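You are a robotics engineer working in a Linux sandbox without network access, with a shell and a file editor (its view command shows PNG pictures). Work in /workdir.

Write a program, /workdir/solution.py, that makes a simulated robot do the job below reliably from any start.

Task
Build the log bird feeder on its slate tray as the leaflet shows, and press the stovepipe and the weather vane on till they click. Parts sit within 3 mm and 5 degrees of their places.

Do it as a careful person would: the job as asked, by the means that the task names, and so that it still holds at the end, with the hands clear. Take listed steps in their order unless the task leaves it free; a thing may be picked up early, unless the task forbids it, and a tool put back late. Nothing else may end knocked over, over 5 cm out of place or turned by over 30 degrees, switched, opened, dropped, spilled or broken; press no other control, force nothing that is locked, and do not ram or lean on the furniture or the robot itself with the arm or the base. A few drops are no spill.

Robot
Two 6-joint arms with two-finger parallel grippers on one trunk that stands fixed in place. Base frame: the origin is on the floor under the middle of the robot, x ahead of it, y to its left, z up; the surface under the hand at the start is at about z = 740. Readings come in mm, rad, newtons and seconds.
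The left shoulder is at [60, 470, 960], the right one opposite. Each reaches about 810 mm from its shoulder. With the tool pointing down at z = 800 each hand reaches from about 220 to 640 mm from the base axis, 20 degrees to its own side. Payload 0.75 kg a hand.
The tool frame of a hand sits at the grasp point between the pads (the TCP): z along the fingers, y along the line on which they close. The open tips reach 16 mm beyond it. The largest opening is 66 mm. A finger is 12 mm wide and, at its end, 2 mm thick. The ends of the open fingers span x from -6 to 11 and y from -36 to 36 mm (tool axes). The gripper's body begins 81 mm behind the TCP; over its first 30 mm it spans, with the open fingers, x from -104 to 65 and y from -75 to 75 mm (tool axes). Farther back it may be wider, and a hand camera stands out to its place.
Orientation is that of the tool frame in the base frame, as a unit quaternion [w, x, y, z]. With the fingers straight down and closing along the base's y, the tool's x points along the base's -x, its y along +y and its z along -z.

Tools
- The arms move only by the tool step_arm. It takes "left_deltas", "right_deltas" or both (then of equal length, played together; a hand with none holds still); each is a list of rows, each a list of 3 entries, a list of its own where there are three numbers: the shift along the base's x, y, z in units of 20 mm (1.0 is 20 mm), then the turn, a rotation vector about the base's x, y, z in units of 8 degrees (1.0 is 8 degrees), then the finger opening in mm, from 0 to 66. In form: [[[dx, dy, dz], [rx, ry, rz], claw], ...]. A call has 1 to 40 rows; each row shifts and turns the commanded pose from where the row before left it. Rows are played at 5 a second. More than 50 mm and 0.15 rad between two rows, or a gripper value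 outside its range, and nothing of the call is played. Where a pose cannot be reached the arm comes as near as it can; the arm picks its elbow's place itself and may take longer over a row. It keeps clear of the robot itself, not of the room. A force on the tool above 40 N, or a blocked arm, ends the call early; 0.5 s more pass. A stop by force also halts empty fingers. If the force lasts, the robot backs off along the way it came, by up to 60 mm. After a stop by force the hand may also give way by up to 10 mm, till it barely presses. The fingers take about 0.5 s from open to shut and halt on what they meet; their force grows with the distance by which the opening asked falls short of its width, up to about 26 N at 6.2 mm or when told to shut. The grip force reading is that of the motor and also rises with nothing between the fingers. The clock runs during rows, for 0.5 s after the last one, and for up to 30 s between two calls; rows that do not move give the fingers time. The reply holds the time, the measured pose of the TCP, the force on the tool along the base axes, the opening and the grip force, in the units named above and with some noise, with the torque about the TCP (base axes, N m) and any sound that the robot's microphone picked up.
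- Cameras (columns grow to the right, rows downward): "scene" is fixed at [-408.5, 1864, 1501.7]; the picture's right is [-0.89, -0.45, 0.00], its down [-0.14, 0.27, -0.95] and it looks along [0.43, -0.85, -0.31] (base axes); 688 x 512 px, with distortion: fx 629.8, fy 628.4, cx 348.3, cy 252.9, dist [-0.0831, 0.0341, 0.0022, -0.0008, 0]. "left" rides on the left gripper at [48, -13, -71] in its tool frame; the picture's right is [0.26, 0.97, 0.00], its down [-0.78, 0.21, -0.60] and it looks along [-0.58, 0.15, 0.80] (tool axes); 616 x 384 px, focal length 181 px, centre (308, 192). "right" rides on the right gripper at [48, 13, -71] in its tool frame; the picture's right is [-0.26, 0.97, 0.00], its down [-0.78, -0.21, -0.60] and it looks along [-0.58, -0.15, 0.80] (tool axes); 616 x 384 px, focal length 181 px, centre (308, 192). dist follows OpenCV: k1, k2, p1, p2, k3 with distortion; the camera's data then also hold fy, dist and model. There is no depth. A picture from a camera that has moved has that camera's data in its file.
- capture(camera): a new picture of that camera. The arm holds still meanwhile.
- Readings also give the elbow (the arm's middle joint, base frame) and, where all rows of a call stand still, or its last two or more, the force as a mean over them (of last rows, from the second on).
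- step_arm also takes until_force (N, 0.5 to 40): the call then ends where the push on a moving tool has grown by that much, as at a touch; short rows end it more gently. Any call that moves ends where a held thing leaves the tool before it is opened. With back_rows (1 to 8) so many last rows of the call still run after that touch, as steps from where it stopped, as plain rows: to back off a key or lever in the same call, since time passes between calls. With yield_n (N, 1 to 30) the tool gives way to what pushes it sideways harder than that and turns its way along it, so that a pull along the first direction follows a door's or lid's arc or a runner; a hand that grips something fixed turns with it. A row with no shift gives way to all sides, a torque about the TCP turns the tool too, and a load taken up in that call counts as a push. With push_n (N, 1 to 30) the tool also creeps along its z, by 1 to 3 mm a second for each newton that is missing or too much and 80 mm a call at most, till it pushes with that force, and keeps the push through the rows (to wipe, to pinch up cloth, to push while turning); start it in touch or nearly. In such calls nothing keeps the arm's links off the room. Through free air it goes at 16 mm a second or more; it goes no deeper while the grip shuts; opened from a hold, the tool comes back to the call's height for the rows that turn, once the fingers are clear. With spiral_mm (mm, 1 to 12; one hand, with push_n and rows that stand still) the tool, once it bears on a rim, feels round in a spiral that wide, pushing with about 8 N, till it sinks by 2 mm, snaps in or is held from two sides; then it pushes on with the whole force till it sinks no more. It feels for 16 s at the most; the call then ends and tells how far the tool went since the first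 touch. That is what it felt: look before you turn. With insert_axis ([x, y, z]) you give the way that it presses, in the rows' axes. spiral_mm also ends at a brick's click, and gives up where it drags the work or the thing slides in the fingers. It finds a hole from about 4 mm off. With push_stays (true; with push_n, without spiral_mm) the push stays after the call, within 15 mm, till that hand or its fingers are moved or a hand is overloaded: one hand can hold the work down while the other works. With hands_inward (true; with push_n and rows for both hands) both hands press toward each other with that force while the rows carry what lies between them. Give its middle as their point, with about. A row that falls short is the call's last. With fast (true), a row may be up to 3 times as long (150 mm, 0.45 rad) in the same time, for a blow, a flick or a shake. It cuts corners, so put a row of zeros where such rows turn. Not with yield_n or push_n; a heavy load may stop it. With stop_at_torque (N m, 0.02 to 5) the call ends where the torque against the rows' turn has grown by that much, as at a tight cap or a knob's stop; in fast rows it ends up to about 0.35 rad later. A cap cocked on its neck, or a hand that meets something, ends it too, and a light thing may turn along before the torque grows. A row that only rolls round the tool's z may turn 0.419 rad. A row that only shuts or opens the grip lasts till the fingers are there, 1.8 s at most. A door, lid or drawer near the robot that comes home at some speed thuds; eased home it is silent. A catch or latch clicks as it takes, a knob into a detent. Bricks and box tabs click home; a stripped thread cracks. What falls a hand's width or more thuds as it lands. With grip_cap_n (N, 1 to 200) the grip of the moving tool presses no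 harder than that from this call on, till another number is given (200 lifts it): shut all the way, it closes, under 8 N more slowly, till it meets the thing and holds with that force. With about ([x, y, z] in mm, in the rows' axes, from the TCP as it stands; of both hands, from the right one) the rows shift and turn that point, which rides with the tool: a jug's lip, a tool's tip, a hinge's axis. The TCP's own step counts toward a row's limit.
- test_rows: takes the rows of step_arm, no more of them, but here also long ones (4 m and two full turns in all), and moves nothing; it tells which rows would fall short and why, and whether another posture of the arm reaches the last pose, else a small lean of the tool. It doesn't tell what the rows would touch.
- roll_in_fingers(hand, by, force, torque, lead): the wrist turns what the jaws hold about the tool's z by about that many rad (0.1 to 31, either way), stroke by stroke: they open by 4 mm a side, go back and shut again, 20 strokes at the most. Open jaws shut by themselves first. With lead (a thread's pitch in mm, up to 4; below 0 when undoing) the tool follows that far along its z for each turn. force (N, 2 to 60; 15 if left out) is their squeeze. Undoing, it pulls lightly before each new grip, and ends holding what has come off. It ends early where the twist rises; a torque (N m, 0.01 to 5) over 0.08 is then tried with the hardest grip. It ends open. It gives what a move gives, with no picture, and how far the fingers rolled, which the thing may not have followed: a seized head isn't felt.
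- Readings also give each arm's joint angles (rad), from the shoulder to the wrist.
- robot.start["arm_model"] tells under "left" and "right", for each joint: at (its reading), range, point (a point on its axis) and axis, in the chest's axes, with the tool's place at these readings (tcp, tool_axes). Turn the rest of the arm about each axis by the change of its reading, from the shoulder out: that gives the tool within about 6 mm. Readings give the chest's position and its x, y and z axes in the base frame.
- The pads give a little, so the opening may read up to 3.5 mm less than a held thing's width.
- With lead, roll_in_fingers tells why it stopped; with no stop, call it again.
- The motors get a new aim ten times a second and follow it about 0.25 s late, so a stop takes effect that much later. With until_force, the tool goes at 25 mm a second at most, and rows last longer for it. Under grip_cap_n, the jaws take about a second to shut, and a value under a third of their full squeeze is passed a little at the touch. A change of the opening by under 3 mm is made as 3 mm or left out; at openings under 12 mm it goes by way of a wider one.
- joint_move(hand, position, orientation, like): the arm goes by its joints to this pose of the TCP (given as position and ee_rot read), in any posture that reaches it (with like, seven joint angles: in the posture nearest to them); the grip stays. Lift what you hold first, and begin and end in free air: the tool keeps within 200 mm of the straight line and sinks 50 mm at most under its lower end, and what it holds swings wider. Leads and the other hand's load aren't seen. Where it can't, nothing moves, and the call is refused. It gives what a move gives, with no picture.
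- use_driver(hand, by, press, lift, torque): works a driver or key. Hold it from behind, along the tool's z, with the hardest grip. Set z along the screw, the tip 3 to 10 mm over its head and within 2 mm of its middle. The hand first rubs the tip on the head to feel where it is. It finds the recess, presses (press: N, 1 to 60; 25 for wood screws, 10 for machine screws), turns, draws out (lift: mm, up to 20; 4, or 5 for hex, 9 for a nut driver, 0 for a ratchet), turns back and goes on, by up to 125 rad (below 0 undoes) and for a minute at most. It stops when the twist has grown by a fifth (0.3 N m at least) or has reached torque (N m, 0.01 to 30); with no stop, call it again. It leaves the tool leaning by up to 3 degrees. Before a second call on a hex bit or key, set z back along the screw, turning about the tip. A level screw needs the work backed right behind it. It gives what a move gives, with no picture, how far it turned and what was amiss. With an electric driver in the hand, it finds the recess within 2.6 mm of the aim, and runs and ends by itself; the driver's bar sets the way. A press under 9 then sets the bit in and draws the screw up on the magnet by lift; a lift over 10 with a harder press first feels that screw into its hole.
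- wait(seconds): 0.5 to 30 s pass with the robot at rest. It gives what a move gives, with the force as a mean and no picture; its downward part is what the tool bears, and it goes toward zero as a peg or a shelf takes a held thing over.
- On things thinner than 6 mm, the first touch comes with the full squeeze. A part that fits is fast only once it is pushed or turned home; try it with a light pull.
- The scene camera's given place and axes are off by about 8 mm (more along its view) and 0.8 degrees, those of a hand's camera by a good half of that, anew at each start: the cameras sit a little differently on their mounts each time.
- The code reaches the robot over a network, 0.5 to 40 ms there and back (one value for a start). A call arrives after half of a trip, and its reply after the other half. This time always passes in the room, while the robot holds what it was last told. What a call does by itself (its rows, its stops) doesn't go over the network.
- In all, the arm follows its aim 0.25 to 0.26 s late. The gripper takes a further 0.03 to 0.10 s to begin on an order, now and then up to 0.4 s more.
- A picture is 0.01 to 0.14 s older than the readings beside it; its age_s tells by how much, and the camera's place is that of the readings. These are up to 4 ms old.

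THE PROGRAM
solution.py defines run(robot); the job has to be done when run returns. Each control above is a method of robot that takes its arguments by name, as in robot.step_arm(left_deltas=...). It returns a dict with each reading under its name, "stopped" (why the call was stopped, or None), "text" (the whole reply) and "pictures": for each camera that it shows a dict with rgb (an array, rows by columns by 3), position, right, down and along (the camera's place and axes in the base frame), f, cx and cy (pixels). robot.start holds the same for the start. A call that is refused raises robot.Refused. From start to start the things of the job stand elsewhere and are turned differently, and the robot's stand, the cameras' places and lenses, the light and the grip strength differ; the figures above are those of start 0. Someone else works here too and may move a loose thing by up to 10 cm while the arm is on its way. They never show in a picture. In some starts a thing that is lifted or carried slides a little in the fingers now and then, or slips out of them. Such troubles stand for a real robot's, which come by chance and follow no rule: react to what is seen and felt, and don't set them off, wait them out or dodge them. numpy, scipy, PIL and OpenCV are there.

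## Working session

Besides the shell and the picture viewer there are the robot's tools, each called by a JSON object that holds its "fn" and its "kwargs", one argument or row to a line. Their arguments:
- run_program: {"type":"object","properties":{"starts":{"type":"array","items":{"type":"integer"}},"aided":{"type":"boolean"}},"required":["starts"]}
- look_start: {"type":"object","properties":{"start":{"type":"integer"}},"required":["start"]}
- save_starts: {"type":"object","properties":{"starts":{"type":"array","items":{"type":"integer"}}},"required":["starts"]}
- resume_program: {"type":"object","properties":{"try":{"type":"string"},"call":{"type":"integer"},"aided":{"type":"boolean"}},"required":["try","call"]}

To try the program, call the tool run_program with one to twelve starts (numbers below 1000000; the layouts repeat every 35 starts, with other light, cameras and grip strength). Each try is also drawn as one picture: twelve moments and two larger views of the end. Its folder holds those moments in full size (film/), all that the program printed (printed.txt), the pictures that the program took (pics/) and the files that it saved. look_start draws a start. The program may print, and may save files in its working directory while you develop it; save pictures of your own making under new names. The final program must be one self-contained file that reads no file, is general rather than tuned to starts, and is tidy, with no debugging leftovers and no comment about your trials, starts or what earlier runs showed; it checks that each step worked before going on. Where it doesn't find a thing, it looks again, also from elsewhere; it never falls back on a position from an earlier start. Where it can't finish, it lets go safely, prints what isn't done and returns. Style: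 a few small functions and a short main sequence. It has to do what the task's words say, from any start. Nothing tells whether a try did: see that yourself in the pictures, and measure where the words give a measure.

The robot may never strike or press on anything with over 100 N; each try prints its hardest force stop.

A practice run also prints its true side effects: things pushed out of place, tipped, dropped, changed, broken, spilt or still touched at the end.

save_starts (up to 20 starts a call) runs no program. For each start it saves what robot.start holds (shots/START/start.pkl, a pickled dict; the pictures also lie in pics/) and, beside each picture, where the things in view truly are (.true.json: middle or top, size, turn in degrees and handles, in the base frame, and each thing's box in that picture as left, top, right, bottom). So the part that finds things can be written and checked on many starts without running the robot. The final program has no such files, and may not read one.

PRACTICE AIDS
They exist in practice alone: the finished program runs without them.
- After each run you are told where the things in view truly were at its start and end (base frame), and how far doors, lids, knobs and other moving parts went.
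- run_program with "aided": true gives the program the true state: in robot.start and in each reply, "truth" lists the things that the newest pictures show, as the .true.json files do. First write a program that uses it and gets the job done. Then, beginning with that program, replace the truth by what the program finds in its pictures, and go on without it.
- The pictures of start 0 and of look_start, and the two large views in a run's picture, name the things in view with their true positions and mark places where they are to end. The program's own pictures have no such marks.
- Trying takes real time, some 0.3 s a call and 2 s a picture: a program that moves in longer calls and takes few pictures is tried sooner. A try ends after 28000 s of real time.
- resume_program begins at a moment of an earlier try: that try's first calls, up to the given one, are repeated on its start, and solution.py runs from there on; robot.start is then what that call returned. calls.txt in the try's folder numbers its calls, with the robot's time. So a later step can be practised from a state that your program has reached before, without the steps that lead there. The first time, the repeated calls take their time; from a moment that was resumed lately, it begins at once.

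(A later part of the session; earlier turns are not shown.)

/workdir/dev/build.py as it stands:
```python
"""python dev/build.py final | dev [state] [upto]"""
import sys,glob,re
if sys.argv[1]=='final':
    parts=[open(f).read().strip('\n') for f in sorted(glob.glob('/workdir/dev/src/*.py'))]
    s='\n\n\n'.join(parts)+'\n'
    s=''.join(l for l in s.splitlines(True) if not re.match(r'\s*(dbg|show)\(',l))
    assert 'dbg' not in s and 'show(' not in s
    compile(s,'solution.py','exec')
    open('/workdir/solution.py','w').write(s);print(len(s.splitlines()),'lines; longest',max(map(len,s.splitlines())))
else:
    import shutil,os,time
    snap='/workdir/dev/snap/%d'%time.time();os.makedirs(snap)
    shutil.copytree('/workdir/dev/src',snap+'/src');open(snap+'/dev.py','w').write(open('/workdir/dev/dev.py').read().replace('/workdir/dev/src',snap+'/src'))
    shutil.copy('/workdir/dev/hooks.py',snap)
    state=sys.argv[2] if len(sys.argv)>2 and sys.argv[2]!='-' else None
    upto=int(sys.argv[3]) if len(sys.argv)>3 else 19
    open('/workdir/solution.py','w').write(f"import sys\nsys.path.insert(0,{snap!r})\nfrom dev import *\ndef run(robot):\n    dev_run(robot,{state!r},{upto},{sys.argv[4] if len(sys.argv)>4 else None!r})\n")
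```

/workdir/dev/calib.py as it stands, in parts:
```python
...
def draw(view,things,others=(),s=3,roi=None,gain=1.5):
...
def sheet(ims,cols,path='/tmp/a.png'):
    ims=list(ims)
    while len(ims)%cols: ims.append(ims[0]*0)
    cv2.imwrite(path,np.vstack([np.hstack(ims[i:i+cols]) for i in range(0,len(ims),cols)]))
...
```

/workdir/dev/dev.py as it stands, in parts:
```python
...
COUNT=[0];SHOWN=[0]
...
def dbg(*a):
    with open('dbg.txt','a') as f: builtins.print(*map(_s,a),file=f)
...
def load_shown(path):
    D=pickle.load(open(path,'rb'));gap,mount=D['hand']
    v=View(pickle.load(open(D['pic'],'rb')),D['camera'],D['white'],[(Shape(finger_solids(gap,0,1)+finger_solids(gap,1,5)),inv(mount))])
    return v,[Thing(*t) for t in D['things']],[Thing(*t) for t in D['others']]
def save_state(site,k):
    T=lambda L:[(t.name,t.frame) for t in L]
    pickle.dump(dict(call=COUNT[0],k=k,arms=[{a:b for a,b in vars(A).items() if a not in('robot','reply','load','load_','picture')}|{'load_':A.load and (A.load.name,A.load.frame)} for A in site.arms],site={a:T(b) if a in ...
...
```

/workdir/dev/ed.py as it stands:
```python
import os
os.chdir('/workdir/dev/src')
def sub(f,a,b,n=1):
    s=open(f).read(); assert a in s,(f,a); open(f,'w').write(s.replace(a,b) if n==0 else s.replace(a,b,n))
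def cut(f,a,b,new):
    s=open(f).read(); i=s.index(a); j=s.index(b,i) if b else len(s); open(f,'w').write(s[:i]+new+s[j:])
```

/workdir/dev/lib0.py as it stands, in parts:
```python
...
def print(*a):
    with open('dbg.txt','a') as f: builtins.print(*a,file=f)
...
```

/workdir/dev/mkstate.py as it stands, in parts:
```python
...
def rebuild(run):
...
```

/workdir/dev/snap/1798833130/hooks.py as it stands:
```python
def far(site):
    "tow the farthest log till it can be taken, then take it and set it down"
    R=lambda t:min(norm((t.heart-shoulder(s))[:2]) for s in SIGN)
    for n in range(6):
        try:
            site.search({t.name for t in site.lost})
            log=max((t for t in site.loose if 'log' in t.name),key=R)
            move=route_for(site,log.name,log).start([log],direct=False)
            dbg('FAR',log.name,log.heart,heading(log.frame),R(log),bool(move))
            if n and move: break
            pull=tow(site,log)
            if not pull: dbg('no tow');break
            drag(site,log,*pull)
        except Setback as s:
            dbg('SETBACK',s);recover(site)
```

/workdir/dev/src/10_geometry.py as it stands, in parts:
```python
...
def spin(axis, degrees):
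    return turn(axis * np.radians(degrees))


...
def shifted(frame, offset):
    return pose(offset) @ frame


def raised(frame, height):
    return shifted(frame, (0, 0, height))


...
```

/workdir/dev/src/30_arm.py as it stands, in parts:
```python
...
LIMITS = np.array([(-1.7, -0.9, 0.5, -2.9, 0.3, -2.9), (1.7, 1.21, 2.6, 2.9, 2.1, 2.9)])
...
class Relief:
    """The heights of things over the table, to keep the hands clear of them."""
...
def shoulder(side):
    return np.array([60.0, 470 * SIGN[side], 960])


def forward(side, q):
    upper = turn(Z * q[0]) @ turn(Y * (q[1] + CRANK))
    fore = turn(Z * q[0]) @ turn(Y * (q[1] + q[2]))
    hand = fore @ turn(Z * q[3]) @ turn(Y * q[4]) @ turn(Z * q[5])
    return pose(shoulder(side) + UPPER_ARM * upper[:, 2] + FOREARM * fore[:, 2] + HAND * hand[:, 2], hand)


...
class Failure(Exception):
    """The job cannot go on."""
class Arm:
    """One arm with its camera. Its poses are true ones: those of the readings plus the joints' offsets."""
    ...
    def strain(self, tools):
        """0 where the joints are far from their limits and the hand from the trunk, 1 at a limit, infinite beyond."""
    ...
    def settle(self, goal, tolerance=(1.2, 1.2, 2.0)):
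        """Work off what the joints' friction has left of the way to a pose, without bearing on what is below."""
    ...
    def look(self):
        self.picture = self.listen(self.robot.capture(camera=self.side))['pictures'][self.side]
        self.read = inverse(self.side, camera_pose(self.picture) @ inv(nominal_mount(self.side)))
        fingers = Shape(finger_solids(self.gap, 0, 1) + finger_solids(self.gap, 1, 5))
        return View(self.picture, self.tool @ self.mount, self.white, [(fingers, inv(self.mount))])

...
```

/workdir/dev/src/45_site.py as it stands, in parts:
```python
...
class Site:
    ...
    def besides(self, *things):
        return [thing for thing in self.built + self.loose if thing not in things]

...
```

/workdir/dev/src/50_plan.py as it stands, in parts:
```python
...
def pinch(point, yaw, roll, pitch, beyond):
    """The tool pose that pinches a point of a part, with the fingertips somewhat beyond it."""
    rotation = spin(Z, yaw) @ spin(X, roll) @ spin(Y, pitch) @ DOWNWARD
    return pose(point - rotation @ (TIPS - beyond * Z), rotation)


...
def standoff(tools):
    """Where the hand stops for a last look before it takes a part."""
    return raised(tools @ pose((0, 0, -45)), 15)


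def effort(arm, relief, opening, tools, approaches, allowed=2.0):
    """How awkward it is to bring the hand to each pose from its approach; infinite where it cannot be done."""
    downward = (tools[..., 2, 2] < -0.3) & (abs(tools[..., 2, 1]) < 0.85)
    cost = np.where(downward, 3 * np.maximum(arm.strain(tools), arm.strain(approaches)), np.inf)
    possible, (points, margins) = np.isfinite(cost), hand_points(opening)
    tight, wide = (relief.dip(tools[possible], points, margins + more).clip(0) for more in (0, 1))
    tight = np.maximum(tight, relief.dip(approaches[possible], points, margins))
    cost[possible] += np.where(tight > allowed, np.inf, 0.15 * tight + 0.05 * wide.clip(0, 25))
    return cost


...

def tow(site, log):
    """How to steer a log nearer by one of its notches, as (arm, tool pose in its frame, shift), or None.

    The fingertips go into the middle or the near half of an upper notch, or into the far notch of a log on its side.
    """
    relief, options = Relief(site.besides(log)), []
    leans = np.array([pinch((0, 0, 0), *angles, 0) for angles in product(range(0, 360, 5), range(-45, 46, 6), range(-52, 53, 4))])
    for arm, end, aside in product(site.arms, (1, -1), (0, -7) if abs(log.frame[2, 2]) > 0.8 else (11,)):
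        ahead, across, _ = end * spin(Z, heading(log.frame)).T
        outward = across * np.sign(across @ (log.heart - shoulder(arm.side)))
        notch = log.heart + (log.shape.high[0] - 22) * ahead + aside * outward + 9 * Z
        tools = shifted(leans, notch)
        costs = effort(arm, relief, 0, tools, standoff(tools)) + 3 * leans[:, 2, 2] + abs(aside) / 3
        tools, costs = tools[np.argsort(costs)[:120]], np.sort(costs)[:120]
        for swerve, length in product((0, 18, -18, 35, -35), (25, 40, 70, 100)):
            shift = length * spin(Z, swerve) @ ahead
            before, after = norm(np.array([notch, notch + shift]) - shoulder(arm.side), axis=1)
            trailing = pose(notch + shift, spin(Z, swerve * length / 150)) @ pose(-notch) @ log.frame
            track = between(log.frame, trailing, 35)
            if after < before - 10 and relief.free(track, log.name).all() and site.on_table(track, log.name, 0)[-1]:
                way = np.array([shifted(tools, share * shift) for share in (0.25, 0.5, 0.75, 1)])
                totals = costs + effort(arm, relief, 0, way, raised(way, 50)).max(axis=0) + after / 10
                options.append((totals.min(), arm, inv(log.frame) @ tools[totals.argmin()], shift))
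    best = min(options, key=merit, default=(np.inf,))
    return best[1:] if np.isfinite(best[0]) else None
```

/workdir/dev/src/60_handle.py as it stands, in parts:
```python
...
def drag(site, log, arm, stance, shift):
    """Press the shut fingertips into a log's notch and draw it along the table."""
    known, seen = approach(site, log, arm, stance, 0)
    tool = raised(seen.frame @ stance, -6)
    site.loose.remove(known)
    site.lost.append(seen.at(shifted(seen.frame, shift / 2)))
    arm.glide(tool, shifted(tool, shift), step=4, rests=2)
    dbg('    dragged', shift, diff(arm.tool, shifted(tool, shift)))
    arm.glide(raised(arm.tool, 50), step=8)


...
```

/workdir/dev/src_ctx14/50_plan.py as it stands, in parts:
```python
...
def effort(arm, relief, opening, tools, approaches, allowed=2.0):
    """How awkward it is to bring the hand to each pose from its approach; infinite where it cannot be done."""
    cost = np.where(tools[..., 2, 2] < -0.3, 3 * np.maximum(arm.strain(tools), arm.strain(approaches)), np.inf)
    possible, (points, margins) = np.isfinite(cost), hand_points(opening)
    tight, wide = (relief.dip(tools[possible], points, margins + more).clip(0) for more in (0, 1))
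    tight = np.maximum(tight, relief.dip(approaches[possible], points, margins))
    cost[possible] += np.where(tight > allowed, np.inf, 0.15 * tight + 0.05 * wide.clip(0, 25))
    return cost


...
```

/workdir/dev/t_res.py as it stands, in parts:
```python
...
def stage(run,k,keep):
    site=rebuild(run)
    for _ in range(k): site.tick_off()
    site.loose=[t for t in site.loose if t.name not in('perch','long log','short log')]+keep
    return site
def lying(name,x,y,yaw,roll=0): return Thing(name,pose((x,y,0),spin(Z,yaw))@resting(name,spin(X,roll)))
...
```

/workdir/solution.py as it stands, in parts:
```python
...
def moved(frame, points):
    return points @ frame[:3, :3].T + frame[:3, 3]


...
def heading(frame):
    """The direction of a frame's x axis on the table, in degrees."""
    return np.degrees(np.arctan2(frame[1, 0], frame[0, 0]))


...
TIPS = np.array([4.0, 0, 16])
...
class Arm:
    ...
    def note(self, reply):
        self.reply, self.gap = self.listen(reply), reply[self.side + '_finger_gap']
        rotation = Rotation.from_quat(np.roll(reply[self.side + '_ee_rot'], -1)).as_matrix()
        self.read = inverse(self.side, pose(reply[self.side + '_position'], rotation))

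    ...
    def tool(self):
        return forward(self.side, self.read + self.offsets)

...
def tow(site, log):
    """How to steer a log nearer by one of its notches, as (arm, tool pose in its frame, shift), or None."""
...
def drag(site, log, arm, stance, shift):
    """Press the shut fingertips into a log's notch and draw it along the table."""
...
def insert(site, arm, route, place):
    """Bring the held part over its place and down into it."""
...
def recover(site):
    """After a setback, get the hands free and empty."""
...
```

```bash
cd /workdir/dev; export OMP_NUM_THREADS=1 OPENBLAS_NUM_THREADS=1; cat > e_.py <<'EOF'
from ed import *
sub('50_plan.py','''    downward = (tools[..., 2, 2] < -0.3) & (abs(tools[..., 2, 1]) < 0.85)
    cost = np.where(downward, 3 * np.maximum(arm.strain(tools), arm.strain(approaches)), np.inf)
''','''    cost = np.where(tools[..., 2, 2] < -0.3, 3 * np.maximum(arm.strain(tools), arm.strain(approaches)), np.inf)
''')
EOF
python e_.py; time python mc2.py S 2 | cut -c1-130; awk '$4=="capture"{n++} {if($2>930 && $2<1060) printf "%s:%s%s ", $1,$2,($4=="capture"?"C"n:"")}' ../runs/057_start7137/calls.txt; echo; echo;  awk '$4=="capture"{n++} {if($2>640 && $2<800) printf "%s:%s%s ", $1,$2,($4=="capture"?"C"n:"")}' ../runs/057_start7141/calls.txt
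```

```text
15 S L0 k13 short log [630. 120.] rel[127. 121.] 88 r669 5s T^T ok
33 S L1 k11 long log [706. 289.] rel[207. 287.] 91 r671 5s T^T ok
35 S L1 k13 short log [624.  49.] rel[125.  47.] 63 r704 8s D100 T^T ok
35 S L1 k13 short log [651.  46.] rel[152.  44.] 48 r727 9s  FAIL unreachable
81 S L3 k13 short log [710. 221.] rel[253. 280.] 100 r696 4s T^T ok
81 S L3 k13 short log [720. 239.] rel[263. 298.] 109 r700 4s T^T ok
127 S L5 k14 green gable [599. -69.] rel[ 143. -113.] -85 r672 3s  FAIL unreachable
169 S L7 k13 short log [708. 350.] rel[210. 352.] 84 r659 4s T^T ok
169 S L7 k13 short log [707. 355.] rel[209. 357.] 96 r657 4s T^T ok
188 S L8 k11 long log [686. 404.] rel[227. 362.] 82 r629 5s T^T ok
190 S L8 k13 short log [593. 104.] rel[136.  61.] 73 r646 4s T^T ok
190 S L8 k13 short log [586. 101.] rel[130.  58.] 78 r643 4s T^T ok
215 S L9 k13 short log [627. -76.] rel[160.  18.] 93 r691 4s T^T ok
235 S L10 k11 long log [749. 277.] rel[292. 280.] 61 r716 8s T_T>T ok
235 S L10 k11 long log [771. 277.] rel[314. 281.] 55 r737 10s D100 T^T ok
259 S L11 k13 short log [710. 375.] rel[201. 374.] 86 r657 4s T^T ok
301 S L13 k13 short log [625. 238.] rel[171.  90.] 65 r610 4s T^T ok
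301 S L13 k13 short log [612. 240.] rel[158.  91.] 68 r598 4s T^T ok
302 S L13 k14 green gable [593.  -6.] rel[ 140. -154.] -108 r707 3s  FAIL unreachable
323 S L14 k11 long log [677. 317.] rel[220. 414.] 97 r636 4s T^T ok
326 S L14 k13 short log [574. -75.] rel[118.  22.] 104 r648 4s T^T ok
354 S L15 k12 short log [556.  31.] rel[ 96. 178.] 73 r662 8s t>t T^T ok
356 S L15 k13 short log [619.  73.] rel[160. 219.] 79 r686 4s T^T ok
399 S L17 k10 long log [673. 351.] rel[212. 341.] 63 r624 5s t T^T ok
400 S L17 k11 long log [640. 181.] rel[178. 172.] 83 r648 4s T^T ok
402 S L17 k13 short log [ 628. -119.] rel[ 164. -128.] 110 r667 8s T_T^T ok
423 S L18 k12 short log [718. 339.] rel[267. 285.] 46 r671 7s t T^T ok
445 S L19 k13 short log [596. -74.] rel[136. -13.] 104 r666 4s T^T ok
445 S L19 k13 short log [586. -34.] rel[126.  27.] 93 r683 4s T^T ok
465 S L20 k12 short log [659. 222.] rel[156. 169.] 82 r648 5s T^T ok
467 S L20 k13 short log [643.  56.] rel[138.   4.] 68 r715 8s D100 T^T ok
467 S L20 k13 short log [642.  90.] rel[137.  38.] 49 r695 7s T_T^T ok
489 S L21 k13 short log [655. 226.] rel[150. 174.] 47 r643 4s T^T ok
513 S L22 k13 short log [576.  87.] rel[120. 135.] 73 r643 4s T^T ok
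521 S L23 k0 short log [597.  49.] rel[143.  -2.] 113 r683 16s t t t t t t t t t t t t t T^T ok
577 S L25 k13 short log [353.  25.] rel[-100.  -23.] 91 r533 4s T^T ok
596 S L26 k9 short log [546. 124.] rel[ 86. 177.] 60 r597 13s t>t t t t>t T^T ok
601 S L26 k13 short log [756. 335.] rel[293. 391.] 66 r709 3s T^T ok
601 S L26 k13 short log [757. 334.] rel[294. 390.] 79 r710 8s D100 T^T ok
662 S L29 k9 short log [674. 411.] rel[166. 415.] 70 r617 14s t>t t t t>t T^T ok
727 S L32 k11 long log [673. 368.] rel[172. 367.] 78 r621 9s T_T^T ok
730 S L32 k13 short log [637.  44.] rel[132.  43.] 100 r717 4s T^T ok
750 S L33 k12 short log [735. 342.] rel[282. 293.] 89 r687 8s t>t T^T ok
752 S L33 k13 short log [592.  64.] rel[140.  14.] 60 r670 4s T^T ok
752 S L33 k13 short log [577.  46.] rel[125.  -3.] 53 r669 8s T_T^T ok
3 of 45
421:930.6 422:930.7C128 423:937.8 424:943.3 425:943.3C129 426:946.1 427:947.1 428:948.0 429:949.5 430:951.7 431:953.4 432:957.0 433:957.0C130 434:959.5 435:961.2 436:972.3 437:972.4C131 438:975.4 439:981.7 440:983.9 441:992.4 442:993.8 443:993.8C132 444:998.3 445:998.3C133 446:1002.8 447:1002.9C134 448:1016.1 449:1016.1C135 450:1018.9 451:1025.0 452:1027.2 453:1033.7 454:1033.8C136 455:1038.2 456:1038.3C137 457:1042.8 458:1042.8C138 459:1057.2 460:1059.8 461:1059.8C139 

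274:641.7 275:650.3 276:650.3C91 277:659.3 278:659.4C92 279:662.3 280:663.3 281:664.2 282:665.8 283:667.7 284:667.8C93 285:673.4 286:673.4C94 287:675.5 288:675.5C95 289:678.2 290:678.3C96 291:680.1 292:680.2C97 293:682.5 294:684.1 295:686.1 296:688.8 297:697.0 298:697.0C98 299:704.3 300:704.3C99 301:706.8 302:708.5 303:712.9 304:712.9C100 305:717.8 306:717.8C101 307:724.7 308:724.8C102 309:729.0 310:730.8 311:737.7 312:737.8C103 313:742.6 314:742.6C104 315:749.8 316:754.9 317:755.0C105 318:759.4 319:759.4C106 320:766.6 321:766.6C107 322:770.0 323:770.1C108 324:774.0 325:774.1C109 326:777.2 327:777.3C110 328:780.6 329:780.7C111 330:783.9 331:783.9C112 332:787.9 333:790.0 334:790.1C113 335:793.4 336:793.5C114 337:797.2 338:797.3C115 
real	2m17.601s
user	3m45.235s
sys	0m36.976s
```

```bash
cd /workdir/dev; cat >> hooks.py <<'EOF'

def sync(site):
    for arm in site.arms:
        arm.note(arm.robot.start);arm.aim=arm.read;arm.astray=True;arm.opening=float(min(66,round(arm.gap)));arm.parked=arm.tool[2,3]>1000 and abs(arm.tool[1,3])>400
def sync_tow(site):
    "tow the last log once, whatever else could be done"
    sync(site)
    for n in range(3):
        log=[t for t in site.loose if 'log' in t.name][0]
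        try:
            pull=tow(site,log);dbg('TOW',log.heart,heading(log.frame),log.frame[2,2],pull and (moved(pull[1],TIPS),pull[2]));drag(site,log,*pull);break
        except Setback as s: dbg('SETBACK',s);recover(site)
EOF
cat > /tmp/mk.py <<'EOF'
import sys;sys.path.insert(0,'/workdir/dev')
from t_res import *
os.chdir('/workdir/runs/057_start7137');COUNT[0]=431;save_state(stage('057_start7137',13,[lying('short log',626,59,93)]),13)
os.chdir('/workdir/runs/057_start7141');COUNT[0]=299;save_state(stage('057_start7141',11,[lying('long log',708,274,83),lying('short log',613,266,102),lying('short log',633,52,63)]),11)
EOF
python /tmp/mk.py; cd /workdir; python dev/build.py dev /workdir/runs/057_start7137/state13.pkl 14 sync; cat solution.py
```

```text
import sys
sys.path.insert(0,'/workdir/dev/snap/1798964211')
from dev import *
def run(robot):
    dev_run(robot,'/workdir/runs/057_start7137/state13.pkl',14,'sync')
```

{"fn": "resume_program", "kwargs": {
  "try": "057_start7137",
  "call": 431
}}

```text
start 7137: the program ran to its end; ended at 1061 s after 44 calls; force stops 0; side effects: none; picture: runs/058_start7137/film.png
truly, at the start (base frame, mm): birch perch middle [299.0, -36.0, 746.0], turned -100.0 degrees; birch perch middle [368.0, -67.0, 746.0], turned -75.0 degrees; long log middle [341.0, 427.0, 752.0], turned -83.0 degrees; long log middle [439.0, 388.0, 752.0], turned -93.0 degrees; short log middle [300.0, 167.0, 752.0], turned -104.0 degrees; short log middle [373.0, 175.0, 752.0], turned -109.0 degrees; long log middle [675.0, 362.0, 752.0], turned -114.0 degrees; long log middle [501.0, 385.0, 752.0], turned -90.0 degrees; short log middle [439.0, 207.0, 752.0], turned -94.0 degrees; short log middle [498.0, 214.0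, 752.0], turned -101.0 degrees; long log middle [554.0, 350.0, 752.0], turned 88.0 degrees; long log middle [603.0, 370.0, 752.0], turned -96.0 degrees; short log middle [595.0, 200.0, 752.0], turned -102.0 degrees; short log middle [623.0, 56.0, 752.0], turned -88.0 degrees; red gable middle [509.0, -224.0, 789.0], turned -91.0 degrees; green gable middle [564.0, -234.0, 789.0], turned -101.0 degrees
truly, at the end (base frame, mm): birch perch middle [504.0, -91.0, 776.0], turned -179.0 degrees; birch perch middle [503.0, 95.0, 776.0], turned 0.0 degrees; long log middle [538.0, 3.0, 766.0], turned 91.0 degrees; long log middle [468.0, 2.0, 766.0], turned 91.0 degrees; short log middle [505.0, -43.0, 778.0], turned -179.0 degrees; short log middle [503.0, 47.0, 801.0], turned 1.0 degrees; long log middle [468.0, 2.0, 813.0], turned -89.0 degrees; long log middle [538.0, 3.0, 789.0], turned -89.0 degrees; short log middle [504.0, -43.0, 801.0], turned 0.0 degrees; short log middle [503.0, 47.0, 778.0], turned 1.0 degrees; long log middle [468.0, 2.0, 789.0], turned -89.0 degrees; long log middle [538.0, 3.0, 813.0], turned -89.0 degrees; short log middle [505.0, -42.0, 825.0], turned 1.0 degrees; short log middle [503.0, 47.0, 825.0], turned 1.0 degrees; red gable middle [509.0, -224.0, 789.0], turned -91.0 degrees; green gable middle [564.0, -234.0, 789.0], turned -101.0 degrees
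```

```bash
cd /workdir; grep -v "settle\|thread \|lower" runs/058_start7137/dbg.txt | cut -c1-150; python dev/build.py dev /workdir/runs/057_start7137/state13.pkl 14 sync_tow
```

```text
STEP 13 short log call 431 t 0 cpu 0
  start short log [626.0 59.0 751.8] left cost 12.8 grasp 6.6 staged
    look 0.90 [-6.9 -0.2 0.2 90.2 0.5 0.6]
  SETBACK the short log has moved
  start short log [626.5 52.2 751.8] left cost 25.7 grasp 13.8 staged
    look 0.91 [1.7 -0.0 0.1 -0.2 0.0 -0.0]
    gap 22.70 [0.8 -2.0 0.5 -0.0 0.4 -0.0]
    load 0.97 [-1.4 -5.1 0.6 -11.3 -0.2 8.2]
  stage [563.1 270.2 797.0] 21.48
    load 1.00 [0.0 -0.2 -0.1 -0.9 0.2 0.9]
  start short log [565.1 268.1 797.0] left cost 0.5 grasp 0.2 direct
    look 0.69 [-2.1 3.6 4.1 1.1 0.0 0.5]
    gap 22.50 [-4.6 -0.0 -1.7 -0.0 -0.1 -0.4]
    load 0.83 [-0.7 -0.0 -0.8 -0.4 -0.4 -1.9]
    load 1.11 [-0.0 0.1 -0.1 0.5 0.2 0.3]
    sight 0.83 [-1.4 2.9 -0.4 0.0 0.1 0.3]
    load 1.12 [0.1 0.1 0.0 0.7 -0.1 0.3]
    sight 0.74 [0.4 0.0 -0.5 0.1 0.2 0.0]
    load 1.12 [0.4 -0.1 -0.4 -0.3 -2.1 0.7]
    sight 0.74 [0.9 -0.2 -0.6 0.1 0.2 0.4]
    load 1.11 [0.0 0.0 -0.0 0.3 -0.2 0.1]
    sight 0.71 [0.3 -0.2 -0.6 0.1 0.3 -0.2]
    threaded [1.1 -0.1 -5.6 0.1 0.0 0.1]
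    sight 0.85 [0.8 -1.0 -0.2 -0.0 -0.3 0.6]
    inspect 0.87 [-0.2 0.3 -0.0 -0.0 0.1 -0.5]
    rival 0.85 [-0.8 1.1 1.1 0.2 0.6 -0.9]
END call 474 t 129 cpu 12
```

{"fn": "resume_program", "kwargs": {
  "try": "057_start7137",
  "call": 431
}}

```text
start 7137: the program ran to its end; ended at 1089 s after 52 calls; force stops 0; side effects: none; picture: runs/059_start7137/film.png
truly, at the start (base frame, mm): birch perch middle [299.0, -36.0, 746.0], turned -100.0 degrees; birch perch middle [368.0, -67.0, 746.0], turned -75.0 degrees; long log middle [341.0, 427.0, 752.0], turned -83.0 degrees; long log middle [439.0, 388.0, 752.0], turned -93.0 degrees; short log middle [300.0, 167.0, 752.0], turned -104.0 degrees; short log middle [373.0, 175.0, 752.0], turned -109.0 degrees; long log middle [675.0, 362.0, 752.0], turned -114.0 degrees; long log middle [501.0, 385.0, 752.0], turned -90.0 degrees; short log middle [439.0, 207.0, 752.0], turned -94.0 degrees; short log middle [498.0, 214.0, 752.0], turned -101.0 degrees; long log middle [554.0, 350.0, 752.0], turned 88.0 degrees; long log middle [603.0, 370.0, 752.0], turned -96.0 degrees; short log middle [595.0, 200.0, 752.0], turned -102.0 degrees; short log middle [623.0, 56.0, 752.0], turned -88.0 degrees; red gable middle [509.0, -224.0, 789.0], turned -91.0 degrees; green gable middle [564.0, -234.0, 789.0], turned -101.0 degrees
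truly, at the end (base frame, mm): birch perch middle [504.0, -91.0, 776.0], turned -179.0 degrees; birch perch middle [503.0, 95.0, 776.0], turned 0.0 degrees; long log middle [538.0, 3.0, 766.0], turned 91.0 degrees; long log middle [468.0, 2.0, 766.0], turned 91.0 degrees; short log middle [505.0, -43.0, 778.0], turned -179.0 degrees; short log middle [503.0, 47.0, 801.0], turned 1.0 degrees; long log middle [468.0, 2.0, 813.0], turned -89.0 degrees; long log middle [538.0, 3.0, 789.0], turned -89.0 degrees; short log middle [504.0, -43.0, 801.0], turned 0.0 degrees; short log middle [503.0, 47.0, 778.0], turned 1.0 degrees; long log middle [468.0, 2.0, 789.0], turned -89.0 degrees; long log middle [538.0, 3.0, 813.0], turned -89.0 degrees; short log middle [505.0, -42.0, 825.0], turned 1.0 degrees; short log middle [503.0, 47.0, 825.0], turned 1.0 degrees; red gable middle [509.0, -224.0, 789.0], turned -91.0 degrees; green gable middle [564.0, -234.0, 789.0], turned -101.0 degrees
```

```bash
cd /workdir; grep -v "settle\|thread \|lower" runs/059_start7137/dbg.txt | cut -c1-150 | head -20; python dev/build.py dev /workdir/runs/057_start7141/state11.pkl 12 sync; cd dev; python - <<'EOF'
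from t_res import *
log=lying('long log',787,260,82);site=stage('057_start7141',11,[log]);arm=site.arms[0];relief=Relief(site.besides(log))
leans = np.array([pinch((0, 0, 0), *angles, 0) for angles in product(range(0, 360, 5), range(-45, 46, 6), range(-52, 53, 4))])
for lim1,lim4 in ((1.21,.3),(1.22,.3),(1.21,.2),(1.22,.2),(1.22,.12)):
    LIMITS[1,1]=lim1;LIMITS[0,4]=lim4
    for r in range(760,730,-1):
        p=shoulder('left')*(1,1,0)+r*spin(Z,-13)@X+761*Z;tools=shifted(leans,p);ok=np.isfinite(arm.strain(tools))
        if ok.any() and np.isfinite(effort(arm,relief,0,tools[ok],standoff(tools[ok]))).any(): print(lim1,lim4,r);break
EOF
```

```text
TOW [626.0 59.0 751.8] 93.00 1.00 ([35.0 -0.0 9.0] [-35.8 93.4 0.0])
    look 0.81 [-6.3 -0.4 0.5 90.0 0.4 0.5]
SETBACK the short log has moved
TOW [626.8 52.7 751.9] 93.59 0.00 ([35.1 8.9 11.0] [-36.8 93.0 0.0])
    look 0.89 [1.1 0.1 -0.1 0.0 0.0 0.1]
    dragged [-36.8 93.0 0.0] [0.7 0.3 2.8 -0.2 -0.6 -0.0]
STEP 13 short log call 442 t 28 cpu 3
   search short log 1 ((0.67 (621.00 61.00)) (0.53 (564.00 -21.00)))
  start short log [620.8 61.3 752.0] left cost 17.9 grasp 6.7 staged
    look 0.83 [2.4 -0.2 0.8 -0.0 0.0 0.0]
    gap 22.30 [-5.4 1.0 -5.4 -0.3 -0.2 0.3]
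    load 0.95 [-0.9 0.6 0.7 0.6 0.0 0.4]
  stage [506.8 374.7 797.0] 33.41
    load 1.00 [-0.0 -0.1 -0.0 -0.3 0.0 0.8]
  start short log [504.2 376.0 797.0] left cost 0.9 grasp 0.4 direct
    look 0.67 [-1.7 1.3 3.5 1.4 0.0 0.4]
    gap 22.30 [-0.6 -1.1 0.6 0.2 0.1 -0.2]
    load 0.61 [-0.1 -0.8 0.1 0.5 0.6 -0.4]
    load 1.09 [0.4 -0.2 -1.3 -0.0 -0.6 0.1]
    sight 0.78 [-1.2 2.7 -0.3 0.1 0.1 0.6]
1.21 0.3 744
1.22 0.3 745
1.21 0.2 748
1.22 0.2 750
1.22 0.12 753
```

{"fn": "resume_program", "kwargs": {
  "try": "057_start7141",
  "call": 299
}}

```text
start 7141: the program ran to its end; ended at 3941 s after 1356 calls; force stops 0; side effects: none; picture: runs/060_start7141/film.png
truly, at the start (base frame, mm): birch perch middle [304.0, -19.0, 746.0], turned 81.0 degrees; birch perch middle [363.0, 28.0, 746.0], turned -98.0 degrees; long log middle [321.0, 413.0, 752.0], turned -92.0 degrees; long log middle [363.0, 368.0, 752.0], turned -91.0 degrees; short log middle [313.0, 170.0, 752.0], turned 69.0 degrees; short log middle [385.0, 188.0, 752.0], turned -83.0 degrees; long log middle [434.0, 352.0, 752.0], turned -79.0 degrees; long log middle [546.0, 338.0, 752.0], turned -74.0 degrees; short log middle [485.0, 205.0, 752.0], turned -89.0 degrees; short log middle [637.0, 49.0, 752.0], turned -117.0 degrees; long log middle [713.0, 271.0, 752.0], turned 84.0 degrees; long log middle [637.0, 418.0, 752.0], turned 94.0 degrees; short log middle [565.0, 189.0, 752.0], turned 88.0 degrees; short log middle [618.0, 264.0, 752.0], turned -78.0 degrees; red gable middle [510.0, -197.0, 789.0], turned -88.0 degrees; green gable middle [581.0, -247.0, 789.0], turned -84.0 degrees
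truly, at the end (base frame, mm): birch perch middle [502.0, -91.0, 776.0], turned 180.0 degrees; birch perch middle [504.0, 94.0, 776.0], turned 0.0 degrees; long log middle [468.0, 2.0, 790.0], turned 90.0 degrees; long log middle [468.0, 2.0, 766.0], turned 90.0 degrees; short log middle [503.0, -43.0, 778.0], turned 0.0 degrees; short log middle [503.0, -43.0, 802.0], turned 0.0 degrees; long log middle [538.0, 2.0, 766.0], turned -90.0 degrees; long log middle [538.0, 1.0, 790.0], turned -90.0 degrees; short log middle [503.0, 47.0, 778.0], turned 0.0 degrees; short log middle [637.0, 49.0, 752.0], turned -117.0 degrees; long log middle [791.0, 256.0, 752.0], turned 79.0 degrees; long log middle [538.0, 2.0, 814.0], turned 90.0 degrees; short log middle [503.0, 47.0, 802.0], turned 180.0 degrees; short log middle [618.0, 264.0, 752.0], turned -78.0 degrees; red gable middle [510.0, -197.0, 789.0], turned -88.0 degrees; green gable middle [581.0, -247.0, 789.0], turned -84.0 degrees
FAILURE no long log was found
```

```bash
cd /workdir; grep -v "settle\|thread \|lower\|sight\|inspect\|rival\|hanging" runs/060_start7141/dbg.txt | cut -c1-150 | head -50; grep -c . runs/060_start7141/dbg.txt; grep -n dragged runs/060_start7141/dbg.txt; ls runs/060_start7141/shown | grep pick | head
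```

```text
STEP 11 long log call 299 t 0 cpu 0
  start long log [708.0 274.0 751.8] left cost 10.7 grasp 4.1 staged
    look 0.00 [-0.0 -0.0 0.0 0.0 -0.0 -0.0]
    refound long log [783.9 260.6 751.7] 0.96
  SETBACK the long log is not where it was
  start long log [783.9 260.6 751.7] left cost inf grasp 0.0 direct
  start long log [783.9 260.6 751.7] left cost inf grasp 0.0 direct
    look 1.02 [1.1 0.2 -0.5 0.2 -0.2 0.7]
    dragged [-43.6 90.0 0.0] [0.7 0.0 1.8 0.4 -0.3 0.0]
  start long log [463.5 -7.2 848.5] left cost 0.5 grasp 0.2 direct
    look 0.14 [3.5 -0.9 -0.0 -1.2 0.0 1.9]
    refound long log [526.4 -38.4 842.8] 0.35
    lost long log [463.5 -7.2 848.5]
  SETBACK the long log is not where it was
   search long log 1 ((0.21 (501.00 -46.00)))
   search long log 1 ((0.38 (766.00 190.00)) (0.36 (523.00 -35.00)))
   search long log 14 ((0.54 (234.00 -547.00)) (0.47 (786.00 265.00)))
  start long log [234.1 -547.1 752.3] right cost 6.9 grasp 2.1 direct
    look 0.31 [6.4 -1.1 0.6 -0.0 -0.0 -0.0]
    refound long log [235.2 -563.1 752.0] 0.36
    lost long log [234.1 -547.1 752.3]
  SETBACK the long log is not where it was
   search long log 1 ((0.25 (229.00 -615.00)))
   search long log 1 ()
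   search long log 14 ((0.87 (782.00 259.00)) (0.42 (233.00 -547.00)))
  start long log [781.7 259.2 755.1] left cost inf grasp 0.0 direct
  start long log [781.7 259.2 755.1] left cost inf grasp 0.0 direct
    lost long log [781.7 259.2 755.1]
  SETBACK no long log can be reached
   search long log 1 ((0.78 (786.00 259.00)))
  start long log [785.6 259.4 750.8] left cost inf grasp 0.0 direct
  start long log [785.6 259.4 750.8] left cost inf grasp 0.0 direct
    lost long log [785.6 259.4 750.8]
  SETBACK no long log can be reached
   search long log 1 ((0.67 (785.00 260.00)))
  start long log [785.4 260.1 751.4] left cost inf grasp 0.0 direct
  start long log [785.4 260.1 751.4] left cost inf grasp 0.0 direct
    lost long log [785.4 260.1 751.4]
  SETBACK no long log can be reached
   search long log 1 ((0.24 (786.00 268.00)))
   search long log 1 ((0.55 (786.00 259.00)))
  start long log [786.0 259.1 751.5] left cost inf grasp 0.0 direct
  start long log [786.0 259.1 751.5] left cost inf grasp 0.0 direct
    lost long log [786.0 259.1 751.5]
  SETBACK no long log can be reached
   search long log 1 ((0.42 (785.00 260.00)))
   search long log 1 ((0.43 (786.00 259.00)))
   search long log 14 ((0.40 (785.00 259.00)) (0.36 (233.00 -532.00)))
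   search long log 14 ((0.43 (785.00 259.00)) (0.41 (237.00 -229.00)))
  start long log [785.0 259.1 752.4] left cost inf grasp 0.0 direct
308
9:    dragged [-43.6 90.0 0.0] [0.7 0.0 1.8 0.4 -0.3 0.0]
0302_pick.jpg
0302_pick.pkl
0306_pick.jpg
0306_pick.pkl
0315_pick.jpg
0315_pick.pkl
0359_pick.jpg
0359_pick.pkl
0565_pick.jpg
0565_pick.pkl
```

```bash
cd /workdir/dev; python - <<'EOF'
from t_res import *
site=rebuild('057_start7141');arm=site.arms[0];run='/workdir/runs/060_start7141/'
v,T,O=load_shown(run+'shown/0306_pick.pkl');log=T[0]
for t in pickle.load(open(run+'trace.pkl','rb')):
    if 304<=t['call']<=310:
        tool=forward('left',t['read']+arm.offsets);print(t['call'],moved(inv(log.frame)@tool,TIPS),t['read'],t['aim'],t['wrench'][:3],tool[:3,:3].T.round(2).tolist())
sheet([draw(v,T,O,s=2,roi=(108,0,508,300))],1)
EOF
```

```text
304 [12.9  95.91 92.79] [-0.23  0.89  0.9  -0.22  0.89  1.58] [-0.23  0.83  0.9  -0.22  0.89  1.58] [21.7 -5.1 -3.1] [[0.2, 0.96, -0.19], [0.9, -0.11, 0.41], [0.38, -0.25, -0.89]]
305 [60.06 41.37 48.01] [-0.1   0.98  1.16 -1.52  0.34  2.56] [-0.1   0.97  1.17 -1.55  0.33  2.58] [ 3.8 -1.7  2.1] [[0.07, 0.82, -0.57], [0.67, 0.38, 0.63], [0.73, -0.43, -0.52]]
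307 [44.8   8.79  6.45] [-0.13  1.2   0.85 -1.26  0.31  2.26] [-0.14  1.19  0.83 -1.26  0.31  2.26] [-14.1   0.4   7.7] [[0.06, 0.82, -0.57], [0.67, 0.39, 0.63], [0.74, -0.42, -0.53]]
308 [127.86  62.57   4.57] [ 0.03  1.03  1.23 -1.73  0.43  2.86] [ 0.03  0.98  1.23 -1.72  0.43  2.86] [ 14.8  -0.8 -10. ] [[0.06, 0.82, -0.57], [0.67, 0.39, 0.64], [0.74, -0.42, -0.52]]
309 [129.09  62.    57.09] [ 0.03  0.91  1.27 -1.57  0.42  2.68] [ 0.03  0.86  1.27 -1.57  0.42  2.69] [13.7 -0.1 -8.3] [[0.06, 0.82, -0.57], [0.66, 0.39, 0.64], [0.75, -0.42, -0.52]]
310 [-249.56  321.85  158.53] [-0.83  0.35  1.68 -0.04  0.47  0.03] [-0.83  0.31  1.68 -0.05  0.47  0.04] [ 8.  -6.4 -3.7] [[-0.54, 0.62, -0.57], [0.76, 0.66, 0.0], [0.38, -0.43, -0.82]]
```

View /tmp/a.png

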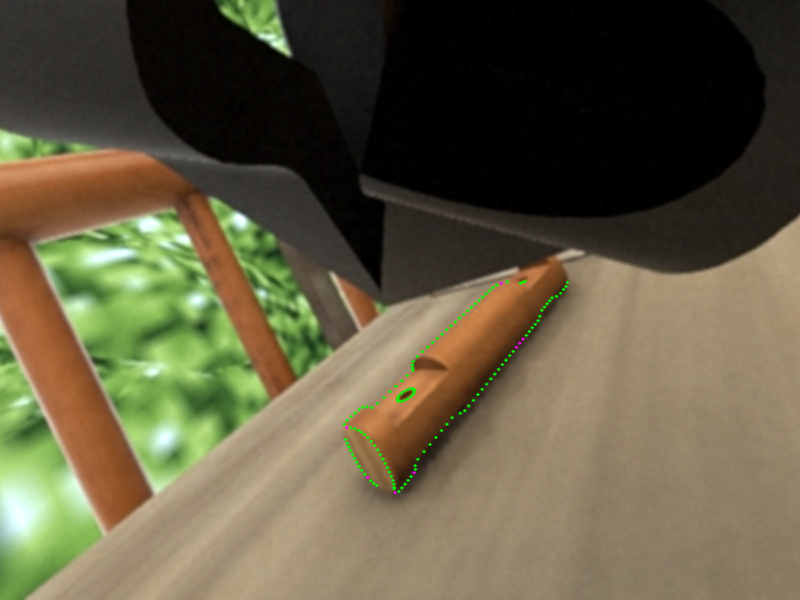

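```bash
cd /workdir/dev; cat > e_.py <<'EOF'
from ed import *
sub('50_plan.py','''inv(log.frame) @ tools[totals.argmin()], shift))''','''inv(log.frame) @ raised(tools[totals.argmin()], 8), shift))''')
sub('50_plan.py','''as (arm, tool pose in its frame, shift), or None.''','''as (arm, tool pose over the notch in its frame, shift), or None.''')
sub('50_plan.py','''(0, -7) if abs(log.frame[2, 2]) > 0.8 else (11,)):''','''(0, -7) if upright(log) else (11,)):''')
sub('50_plan.py','''def tow(site, log):''','''def upright(log):
    return abs(log.frame[2, 2]) > 0.8


def tow(site, log):''')
sub('60_handle.py','''    tool = raised(seen.frame @ stance, -6)
''','''    arm.settle(seen.frame @ stance, (1.2, 1.2, 4))
    tool = raised(seen.frame @ stance, -13 if upright(seen) else -19)
''')
EOF
python e_.py; cat >> hooks.py <<'EOF'
_sync=sync
def sync(site,most=90):
    _sync(site);first=COUNT[0];look=Arm.look
    def limited(self):
        if COUNT[0]>first+most: raise Failure('test cap')
        return look(self)
    Arm.look=limited
EOF
cd /workdir; python dev/build.py dev /workdir/runs/057_start7141/state11.pkl 12 sync
```

```text
(no output)
```

{"fn": "resume_program", "kwargs": {
  "try": "057_start7141",
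  "call": 299
}}

```text
start 7141: the program ran to its end; ended at 968 s after 93 calls; force stops 0; side effects: none; picture: runs/061_start7141/film.png
truly, at the start (base frame, mm): birch perch middle [304.0, -19.0, 746.0], turned 81.0 degrees; birch perch middle [363.0, 28.0, 746.0], turned -98.0 degrees; long log middle [321.0, 413.0, 752.0], turned -92.0 degrees; long log middle [363.0, 368.0, 752.0], turned -91.0 degrees; short log middle [313.0, 170.0, 752.0], turned 69.0 degrees; short log middle [385.0, 188.0, 752.0], turned -83.0 degrees; long log middle [434.0, 352.0, 752.0], turned -79.0 degrees; long log middle [546.0, 338.0, 752.0], turned -74.0 degrees; short log middle [485.0, 205.0, 752.0], turned -89.0 degrees; short log middle [637.0, 49.0, 752.0], turned -117.0 degrees; long log middle [713.0, 271.0, 752.0], turned 84.0 degrees; long log middle [637.0, 418.0, 752.0], turned 94.0 degrees; short log middle [565.0, 189.0, 752.0], turned 88.0 degrees; short log middle [618.0, 264.0, 752.0], turned -78.0 degrees; red gable middle [510.0, -197.0, 789.0], turned -88.0 degrees; green gable middle [581.0, -247.0, 789.0], turned -84.0 degrees
truly, at the end (base frame, mm): birch perch middle [502.0, -91.0, 776.0], turned 180.0 degrees; birch perch middle [504.0, 94.0, 776.0], turned 0.0 degrees; long log middle [468.0, 2.0, 790.0], turned 90.0 degrees; long log middle [468.0, 2.0, 766.0], turned 90.0 degrees; short log middle [503.0, -43.0, 778.0], turned 0.0 degrees; short log middle [503.0, -43.0, 802.0], turned 0.0 degrees; long log middle [538.0, 2.0, 766.0], turned -90.0 degrees; long log middle [538.0, 1.0, 790.0], turned -90.0 degrees; short log middle [503.0, 47.0, 778.0], turned 0.0 degrees; short log middle [637.0, 49.0, 752.0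], turned -117.0 degrees; long log middle [782.0, 269.0, 753.0], turned 77.0 degrees; long log middle [538.0, 2.0, 814.0], turned 90.0 degrees; short log middle [503.0, 47.0, 802.0], turned 180.0 degrees; short log middle [618.0, 264.0, 752.0], turned -78.0 degrees; red gable middle [510.0, -197.0, 789.0], turned -88.0 degrees; green gable middle [581.0, -247.0, 789.0], turned -84.0 degrees
FAILURE test cap
```

```bash
cd /workdir/dev; grep -v "thread \|lower\|sight\|inspect\|rival" ../runs/061_start7141/dbg.txt | cut -c1-150 | head -40; cat > tr.py <<'EOF'
from t_res import *
site=rebuild(sys.argv[1]);arm=site.arms[0];run='/workdir/runs/'+sys.argv[2]+'/';n=int(sys.argv[3])
v,T,O=load_shown(run+f'shown/{n:04d}_pick.pkl');log=T[0]
for t in pickle.load(open(run+'trace.pkl','rb')):
    if n<=t['call']<=n+6:
        tool=forward('left',t['read']+arm.offsets);print(t['call'],moved(inv(log.frame)@tool,TIPS),t['read'],t['wrench'][:3])
EOF
python tr.py 057_start7141 061_start7141 306
```

```text
STEP 11 long log call 299 t 0 cpu 0
  start long log [708.0 274.0 751.8] left cost 10.7 grasp 4.1 staged
    look 0.00 [-0.0 -0.0 0.0 0.0 -0.0 -0.0]
    refound long log [784.3 260.5 751.4] 0.76
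  SETBACK the long log is not where it was
  start long log [784.3 260.5 751.4] left cost inf grasp 0.0 direct
  start long log [784.3 260.5 751.4] left cost inf grasp 0.0 direct
    lost long log [784.3 260.5 751.4]
  SETBACK no long log can be reached
    hanging 0.32 [8.0 1.0 -2.7 0.4 -2.2 1.6]
    hanging 0.45 [-10.4 -0.6 34.6 2.1 -1.4 1.5]
   search long log 1 ((0.80 (783.00 260.00)))
  start long log [783.3 260.3 751.5] left cost inf grasp 0.0 direct
  start long log [783.3 260.3 751.5] left cost inf grasp 0.0 direct
    look 0.89 [0.7 -1.3 -0.5 -0.0 -0.3 0.5]
      settle [1.2 0.4 3.1] 3.80
    dragged [-43.8 89.9 0.0] [1.4 1.3 2.2 0.0 -0.3 0.1]
    hanging 0.50 [-10.2 -0.4 34.5 2.8 -0.5 0.7]
   search long log 1 ((0.74 (783.00 265.00)))
  start long log [782.8 264.8 753.7] left cost inf grasp 0.0 direct
  start long log [782.8 264.8 753.7] left cost inf grasp 0.0 direct
    look 0.96 [2.4 -1.4 -1.4 -0.2 0.9 0.0]
      settle [2.0 -0.2 2.0] 6.70
      settle [0.9 -0.3 1.3] 6.80
    dragged [-45.2 89.2 0.0] [0.0 1.1 2.6 -0.1 -0.3 -0.2]
    hanging 0.34 [7.9 1.1 -2.3 0.2 -1.6 1.1]
    hanging 0.43 [-10.0 -0.2 32.6 1.2 -2.4 -0.2]
   search long log 1 ((0.57 (785.00 265.00)))
  start long log [784.8 264.9 751.2] left cost inf grasp 0.0 direct
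  start long log [784.8 264.9 751.2] left cost inf grasp 0.0 direct
    lost long log [784.8 264.9 751.2]
  SETBACK no long log can be reached
    hanging 0.40 [-10.0 -0.1 33.1 0.9 -2.6 0.1]
   search long log 1 ((0.55 (784.00 265.00)))
  start long log [784.5 265.2 751.2] left cost inf grasp 0.0 direct
  start long log [784.5 265.2 751.2] left cost inf grasp 0.0 direct
    look 1.02 [1.9 0.3 0.5 1.3 0.3 0.1]
      settle [2.1 -0.3 2.4] 7.30
      settle [0.3 0.2 1.0] 6.80
    dragged [-42.6 90.5 0.0] [1.8 1.5 2.6 0.3 -0.3 0.3]Traceback (most recent call last):
  File "/workdir/dev/tr.py", line 3, in <module>
    v,T,O=load_shown(run+f'shown/{n:04d}_pick.pkl');log=T[0]
          ~~~~~~~~~~^^^^^^^^^^^^^^^^^^^^^^^^^^^^^^^
  File "/workdir/dev/dev.py", line 36, in load_shown
    D=pickle.load(open(path,'rb'));gap,mount=D['hand']
                  ~~~~^^^^^^^^^^^
FileNotFoundError: [Errno 2] No such file or directory: '/workdir/runs/061_start7141/shown/0306_pick.pkl'
```

```bash
cd /workdir/dev; cat > e_.py <<'EOF'
from ed import *
sub('50_plan.py','''    for arm, end, aside in product(site.arms, (1, -1), (0, -7) if upright(log) else (11,)):''','''    for arm, end, (inset, aside) in product(site.arms, (1, -1), [(22, 0), (18, -7)] if upright(log) else [(20, 11)]):''')
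sub('50_plan.py','''(log.shape.high[0] - 22) * ahead + aside''','''(log.shape.high[0] - inset) * ahead + aside''')
sub('50_plan.py','''product((0, 18, -18, 35, -35), (25, 40, 70, 100)):''','''product((0, 18, -18) + (35, -35) * (aside >= 0), (25, 40, 70, 100)):''')
EOF
python e_.py; cd /workdir; python dev/build.py dev /workdir/runs/057_start7141/state11.pkl 12 sync
```

```text
(no output)
```

{"fn": "resume_program", "kwargs": {
  "try": "057_start7141",
  "call": 299
}}

```text
start 7141: the program ran to its end; ended at 974 s after 92 calls; force stops 0; side effects: none; picture: runs/062_start7141/film.png
truly, at the start (base frame, mm): birch perch middle [304.0, -19.0, 746.0], turned 81.0 degrees; birch perch middle [363.0, 28.0, 746.0], turned -98.0 degrees; long log middle [321.0, 413.0, 752.0], turned -92.0 degrees; long log middle [363.0, 368.0, 752.0], turned -91.0 degrees; short log middle [313.0, 170.0, 752.0], turned 69.0 degrees; short log middle [385.0, 188.0, 752.0], turned -83.0 degrees; long log middle [434.0, 352.0, 752.0], turned -79.0 degrees; long log middle [546.0, 338.0, 752.0], turned -74.0 degrees; short log middle [485.0, 205.0, 752.0], turned -89.0 degrees; short log middle [637.0, 49.0, 752.0], turned -117.0 degrees; long log middle [713.0, 271.0, 752.0], turned 84.0 degrees; long log middle [637.0, 418.0, 752.0], turned 94.0 degrees; short log middle [565.0, 189.0, 752.0], turned 88.0 degrees; short log middle [618.0, 264.0, 752.0], turned -78.0 degrees; red gable middle [510.0, -197.0, 789.0], turned -88.0 degrees; green gable middle [581.0, -247.0, 789.0], turned -84.0 degrees
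truly, at the end (base frame, mm): birch perch middle [502.0, -91.0, 776.0], turned 180.0 degrees; birch perch middle [504.0, 94.0, 776.0], turned 0.0 degrees; long log middle [468.0, 2.0, 790.0], turned 90.0 degrees; long log middle [468.0, 2.0, 766.0], turned 90.0 degrees; short log middle [503.0, -43.0, 778.0], turned 0.0 degrees; short log middle [503.0, -43.0, 802.0], turned 0.0 degrees; long log middle [538.0, 2.0, 766.0], turned -90.0 degrees; long log middle [538.0, 1.0, 790.0], turned -90.0 degrees; short log middle [503.0, 47.0, 778.0], turned 0.0 degrees; short log middle [637.0, 49.0, 752.0], turned -117.0 degrees; long log middle [791.0, 259.0, 752.0], turned 79.0 degrees; long log middle [538.0, 2.0, 814.0], turned 90.0 degrees; short log middle [503.0, 47.0, 802.0], turned 180.0 degrees; short log middle [618.0, 264.0, 752.0], turned -78.0 degrees; red gable middle [510.0, -197.0, 789.0], turned -88.0 degrees; green gable middle [581.0, -247.0, 789.0], turned -84.0 degrees
FAILURE test cap
```

```bash
cd /workdir/dev; grep -v "thread \|lower\|sight\|inspect\|rival\|hanging" ../runs/062_start7141/dbg.txt | cut -c1-150 | head -44
```

```text
STEP 11 long log call 299 t 0 cpu 0
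  start long log [708.0 274.0 751.8] left cost 10.7 grasp 4.1 staged
    look 0.00 [0.0 -0.0 0.0 0.0 -0.0 -0.0]
    refound long log [784.8 260.5 751.1] 0.79
  SETBACK the long log is not where it was
  start long log [784.8 260.5 751.1] left cost inf grasp 0.0 direct
  start long log [784.8 260.5 751.1] left cost inf grasp 0.0 direct
    lost long log [784.8 260.5 751.1]
  SETBACK no long log can be reached
   search long log 1 ((0.76 (782.00 260.00)))
  start long log [782.5 260.2 752.4] left cost inf grasp 0.0 direct
  start long log [782.5 260.2 752.4] left cost inf grasp 0.0 direct
    look 0.94 [-0.1 -0.4 0.1 1.2 0.1 -0.4]
  SETBACK the long log has moved
  start long log [782.9 260.1 752.8] left cost inf grasp 0.0 direct
  start long log [782.9 260.1 752.8] left cost inf grasp 0.0 direct
    look 0.89 [1.3 -0.5 -0.4 -0.0 0.1 0.2]
      settle [1.9 0.1 2.7] 4.50
      settle [0.6 0.4 2.0] 5.20
    dragged [-16.5 98.6 0.0] [-0.3 -0.7 1.9 -0.1 -0.5 -0.2]
  start long log [464.1 -7.5 847.8] left cost 0.5 grasp 0.2 direct
    look 0.12 [-2.4 -0.5 -0.5 43.2 0.3 0.6]
    refound long log [527.9 -35.7 835.5] 0.34
    lost long log [464.1 -7.5 847.8]
  SETBACK the long log is not where it was
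   search long log 1 ()
   search long log 1 ((0.36 (762.00 181.00)) (0.33 (524.00 -45.00)))
   search long log 14 ((0.56 (784.00 260.00)) (0.54 (234.00 -550.00)))
  start long log [784.3 260.0 752.8] left cost inf grasp 0.0 direct
  start long log [784.3 260.0 752.8] left cost inf grasp 0.0 direct
    lost long log [784.3 260.0 752.8]
  SETBACK no long log can be reached
   search long log 1 ((0.66 (786.00 262.00)))
  start long log [785.9 262.2 751.4] left cost inf grasp 0.0 direct
  start long log [785.9 262.2 751.4] left cost inf grasp 0.0 direct
    lost long log [785.9 262.2 751.4]
  SETBACK no long log can be reached
   search long log 1 ((0.49 (786.00 262.00)))
   search long log 1 ((0.51 (787.00 262.00)))
  start long log [786.5 261.6 751.5] left cost inf grasp 0.0 direct
  start long log [786.5 261.6 751.5] left cost inf grasp 0.0 direct
    lost long log [786.5 261.6 751.5]
  SETBACK no long log can be reached
FAILURE test cap
```

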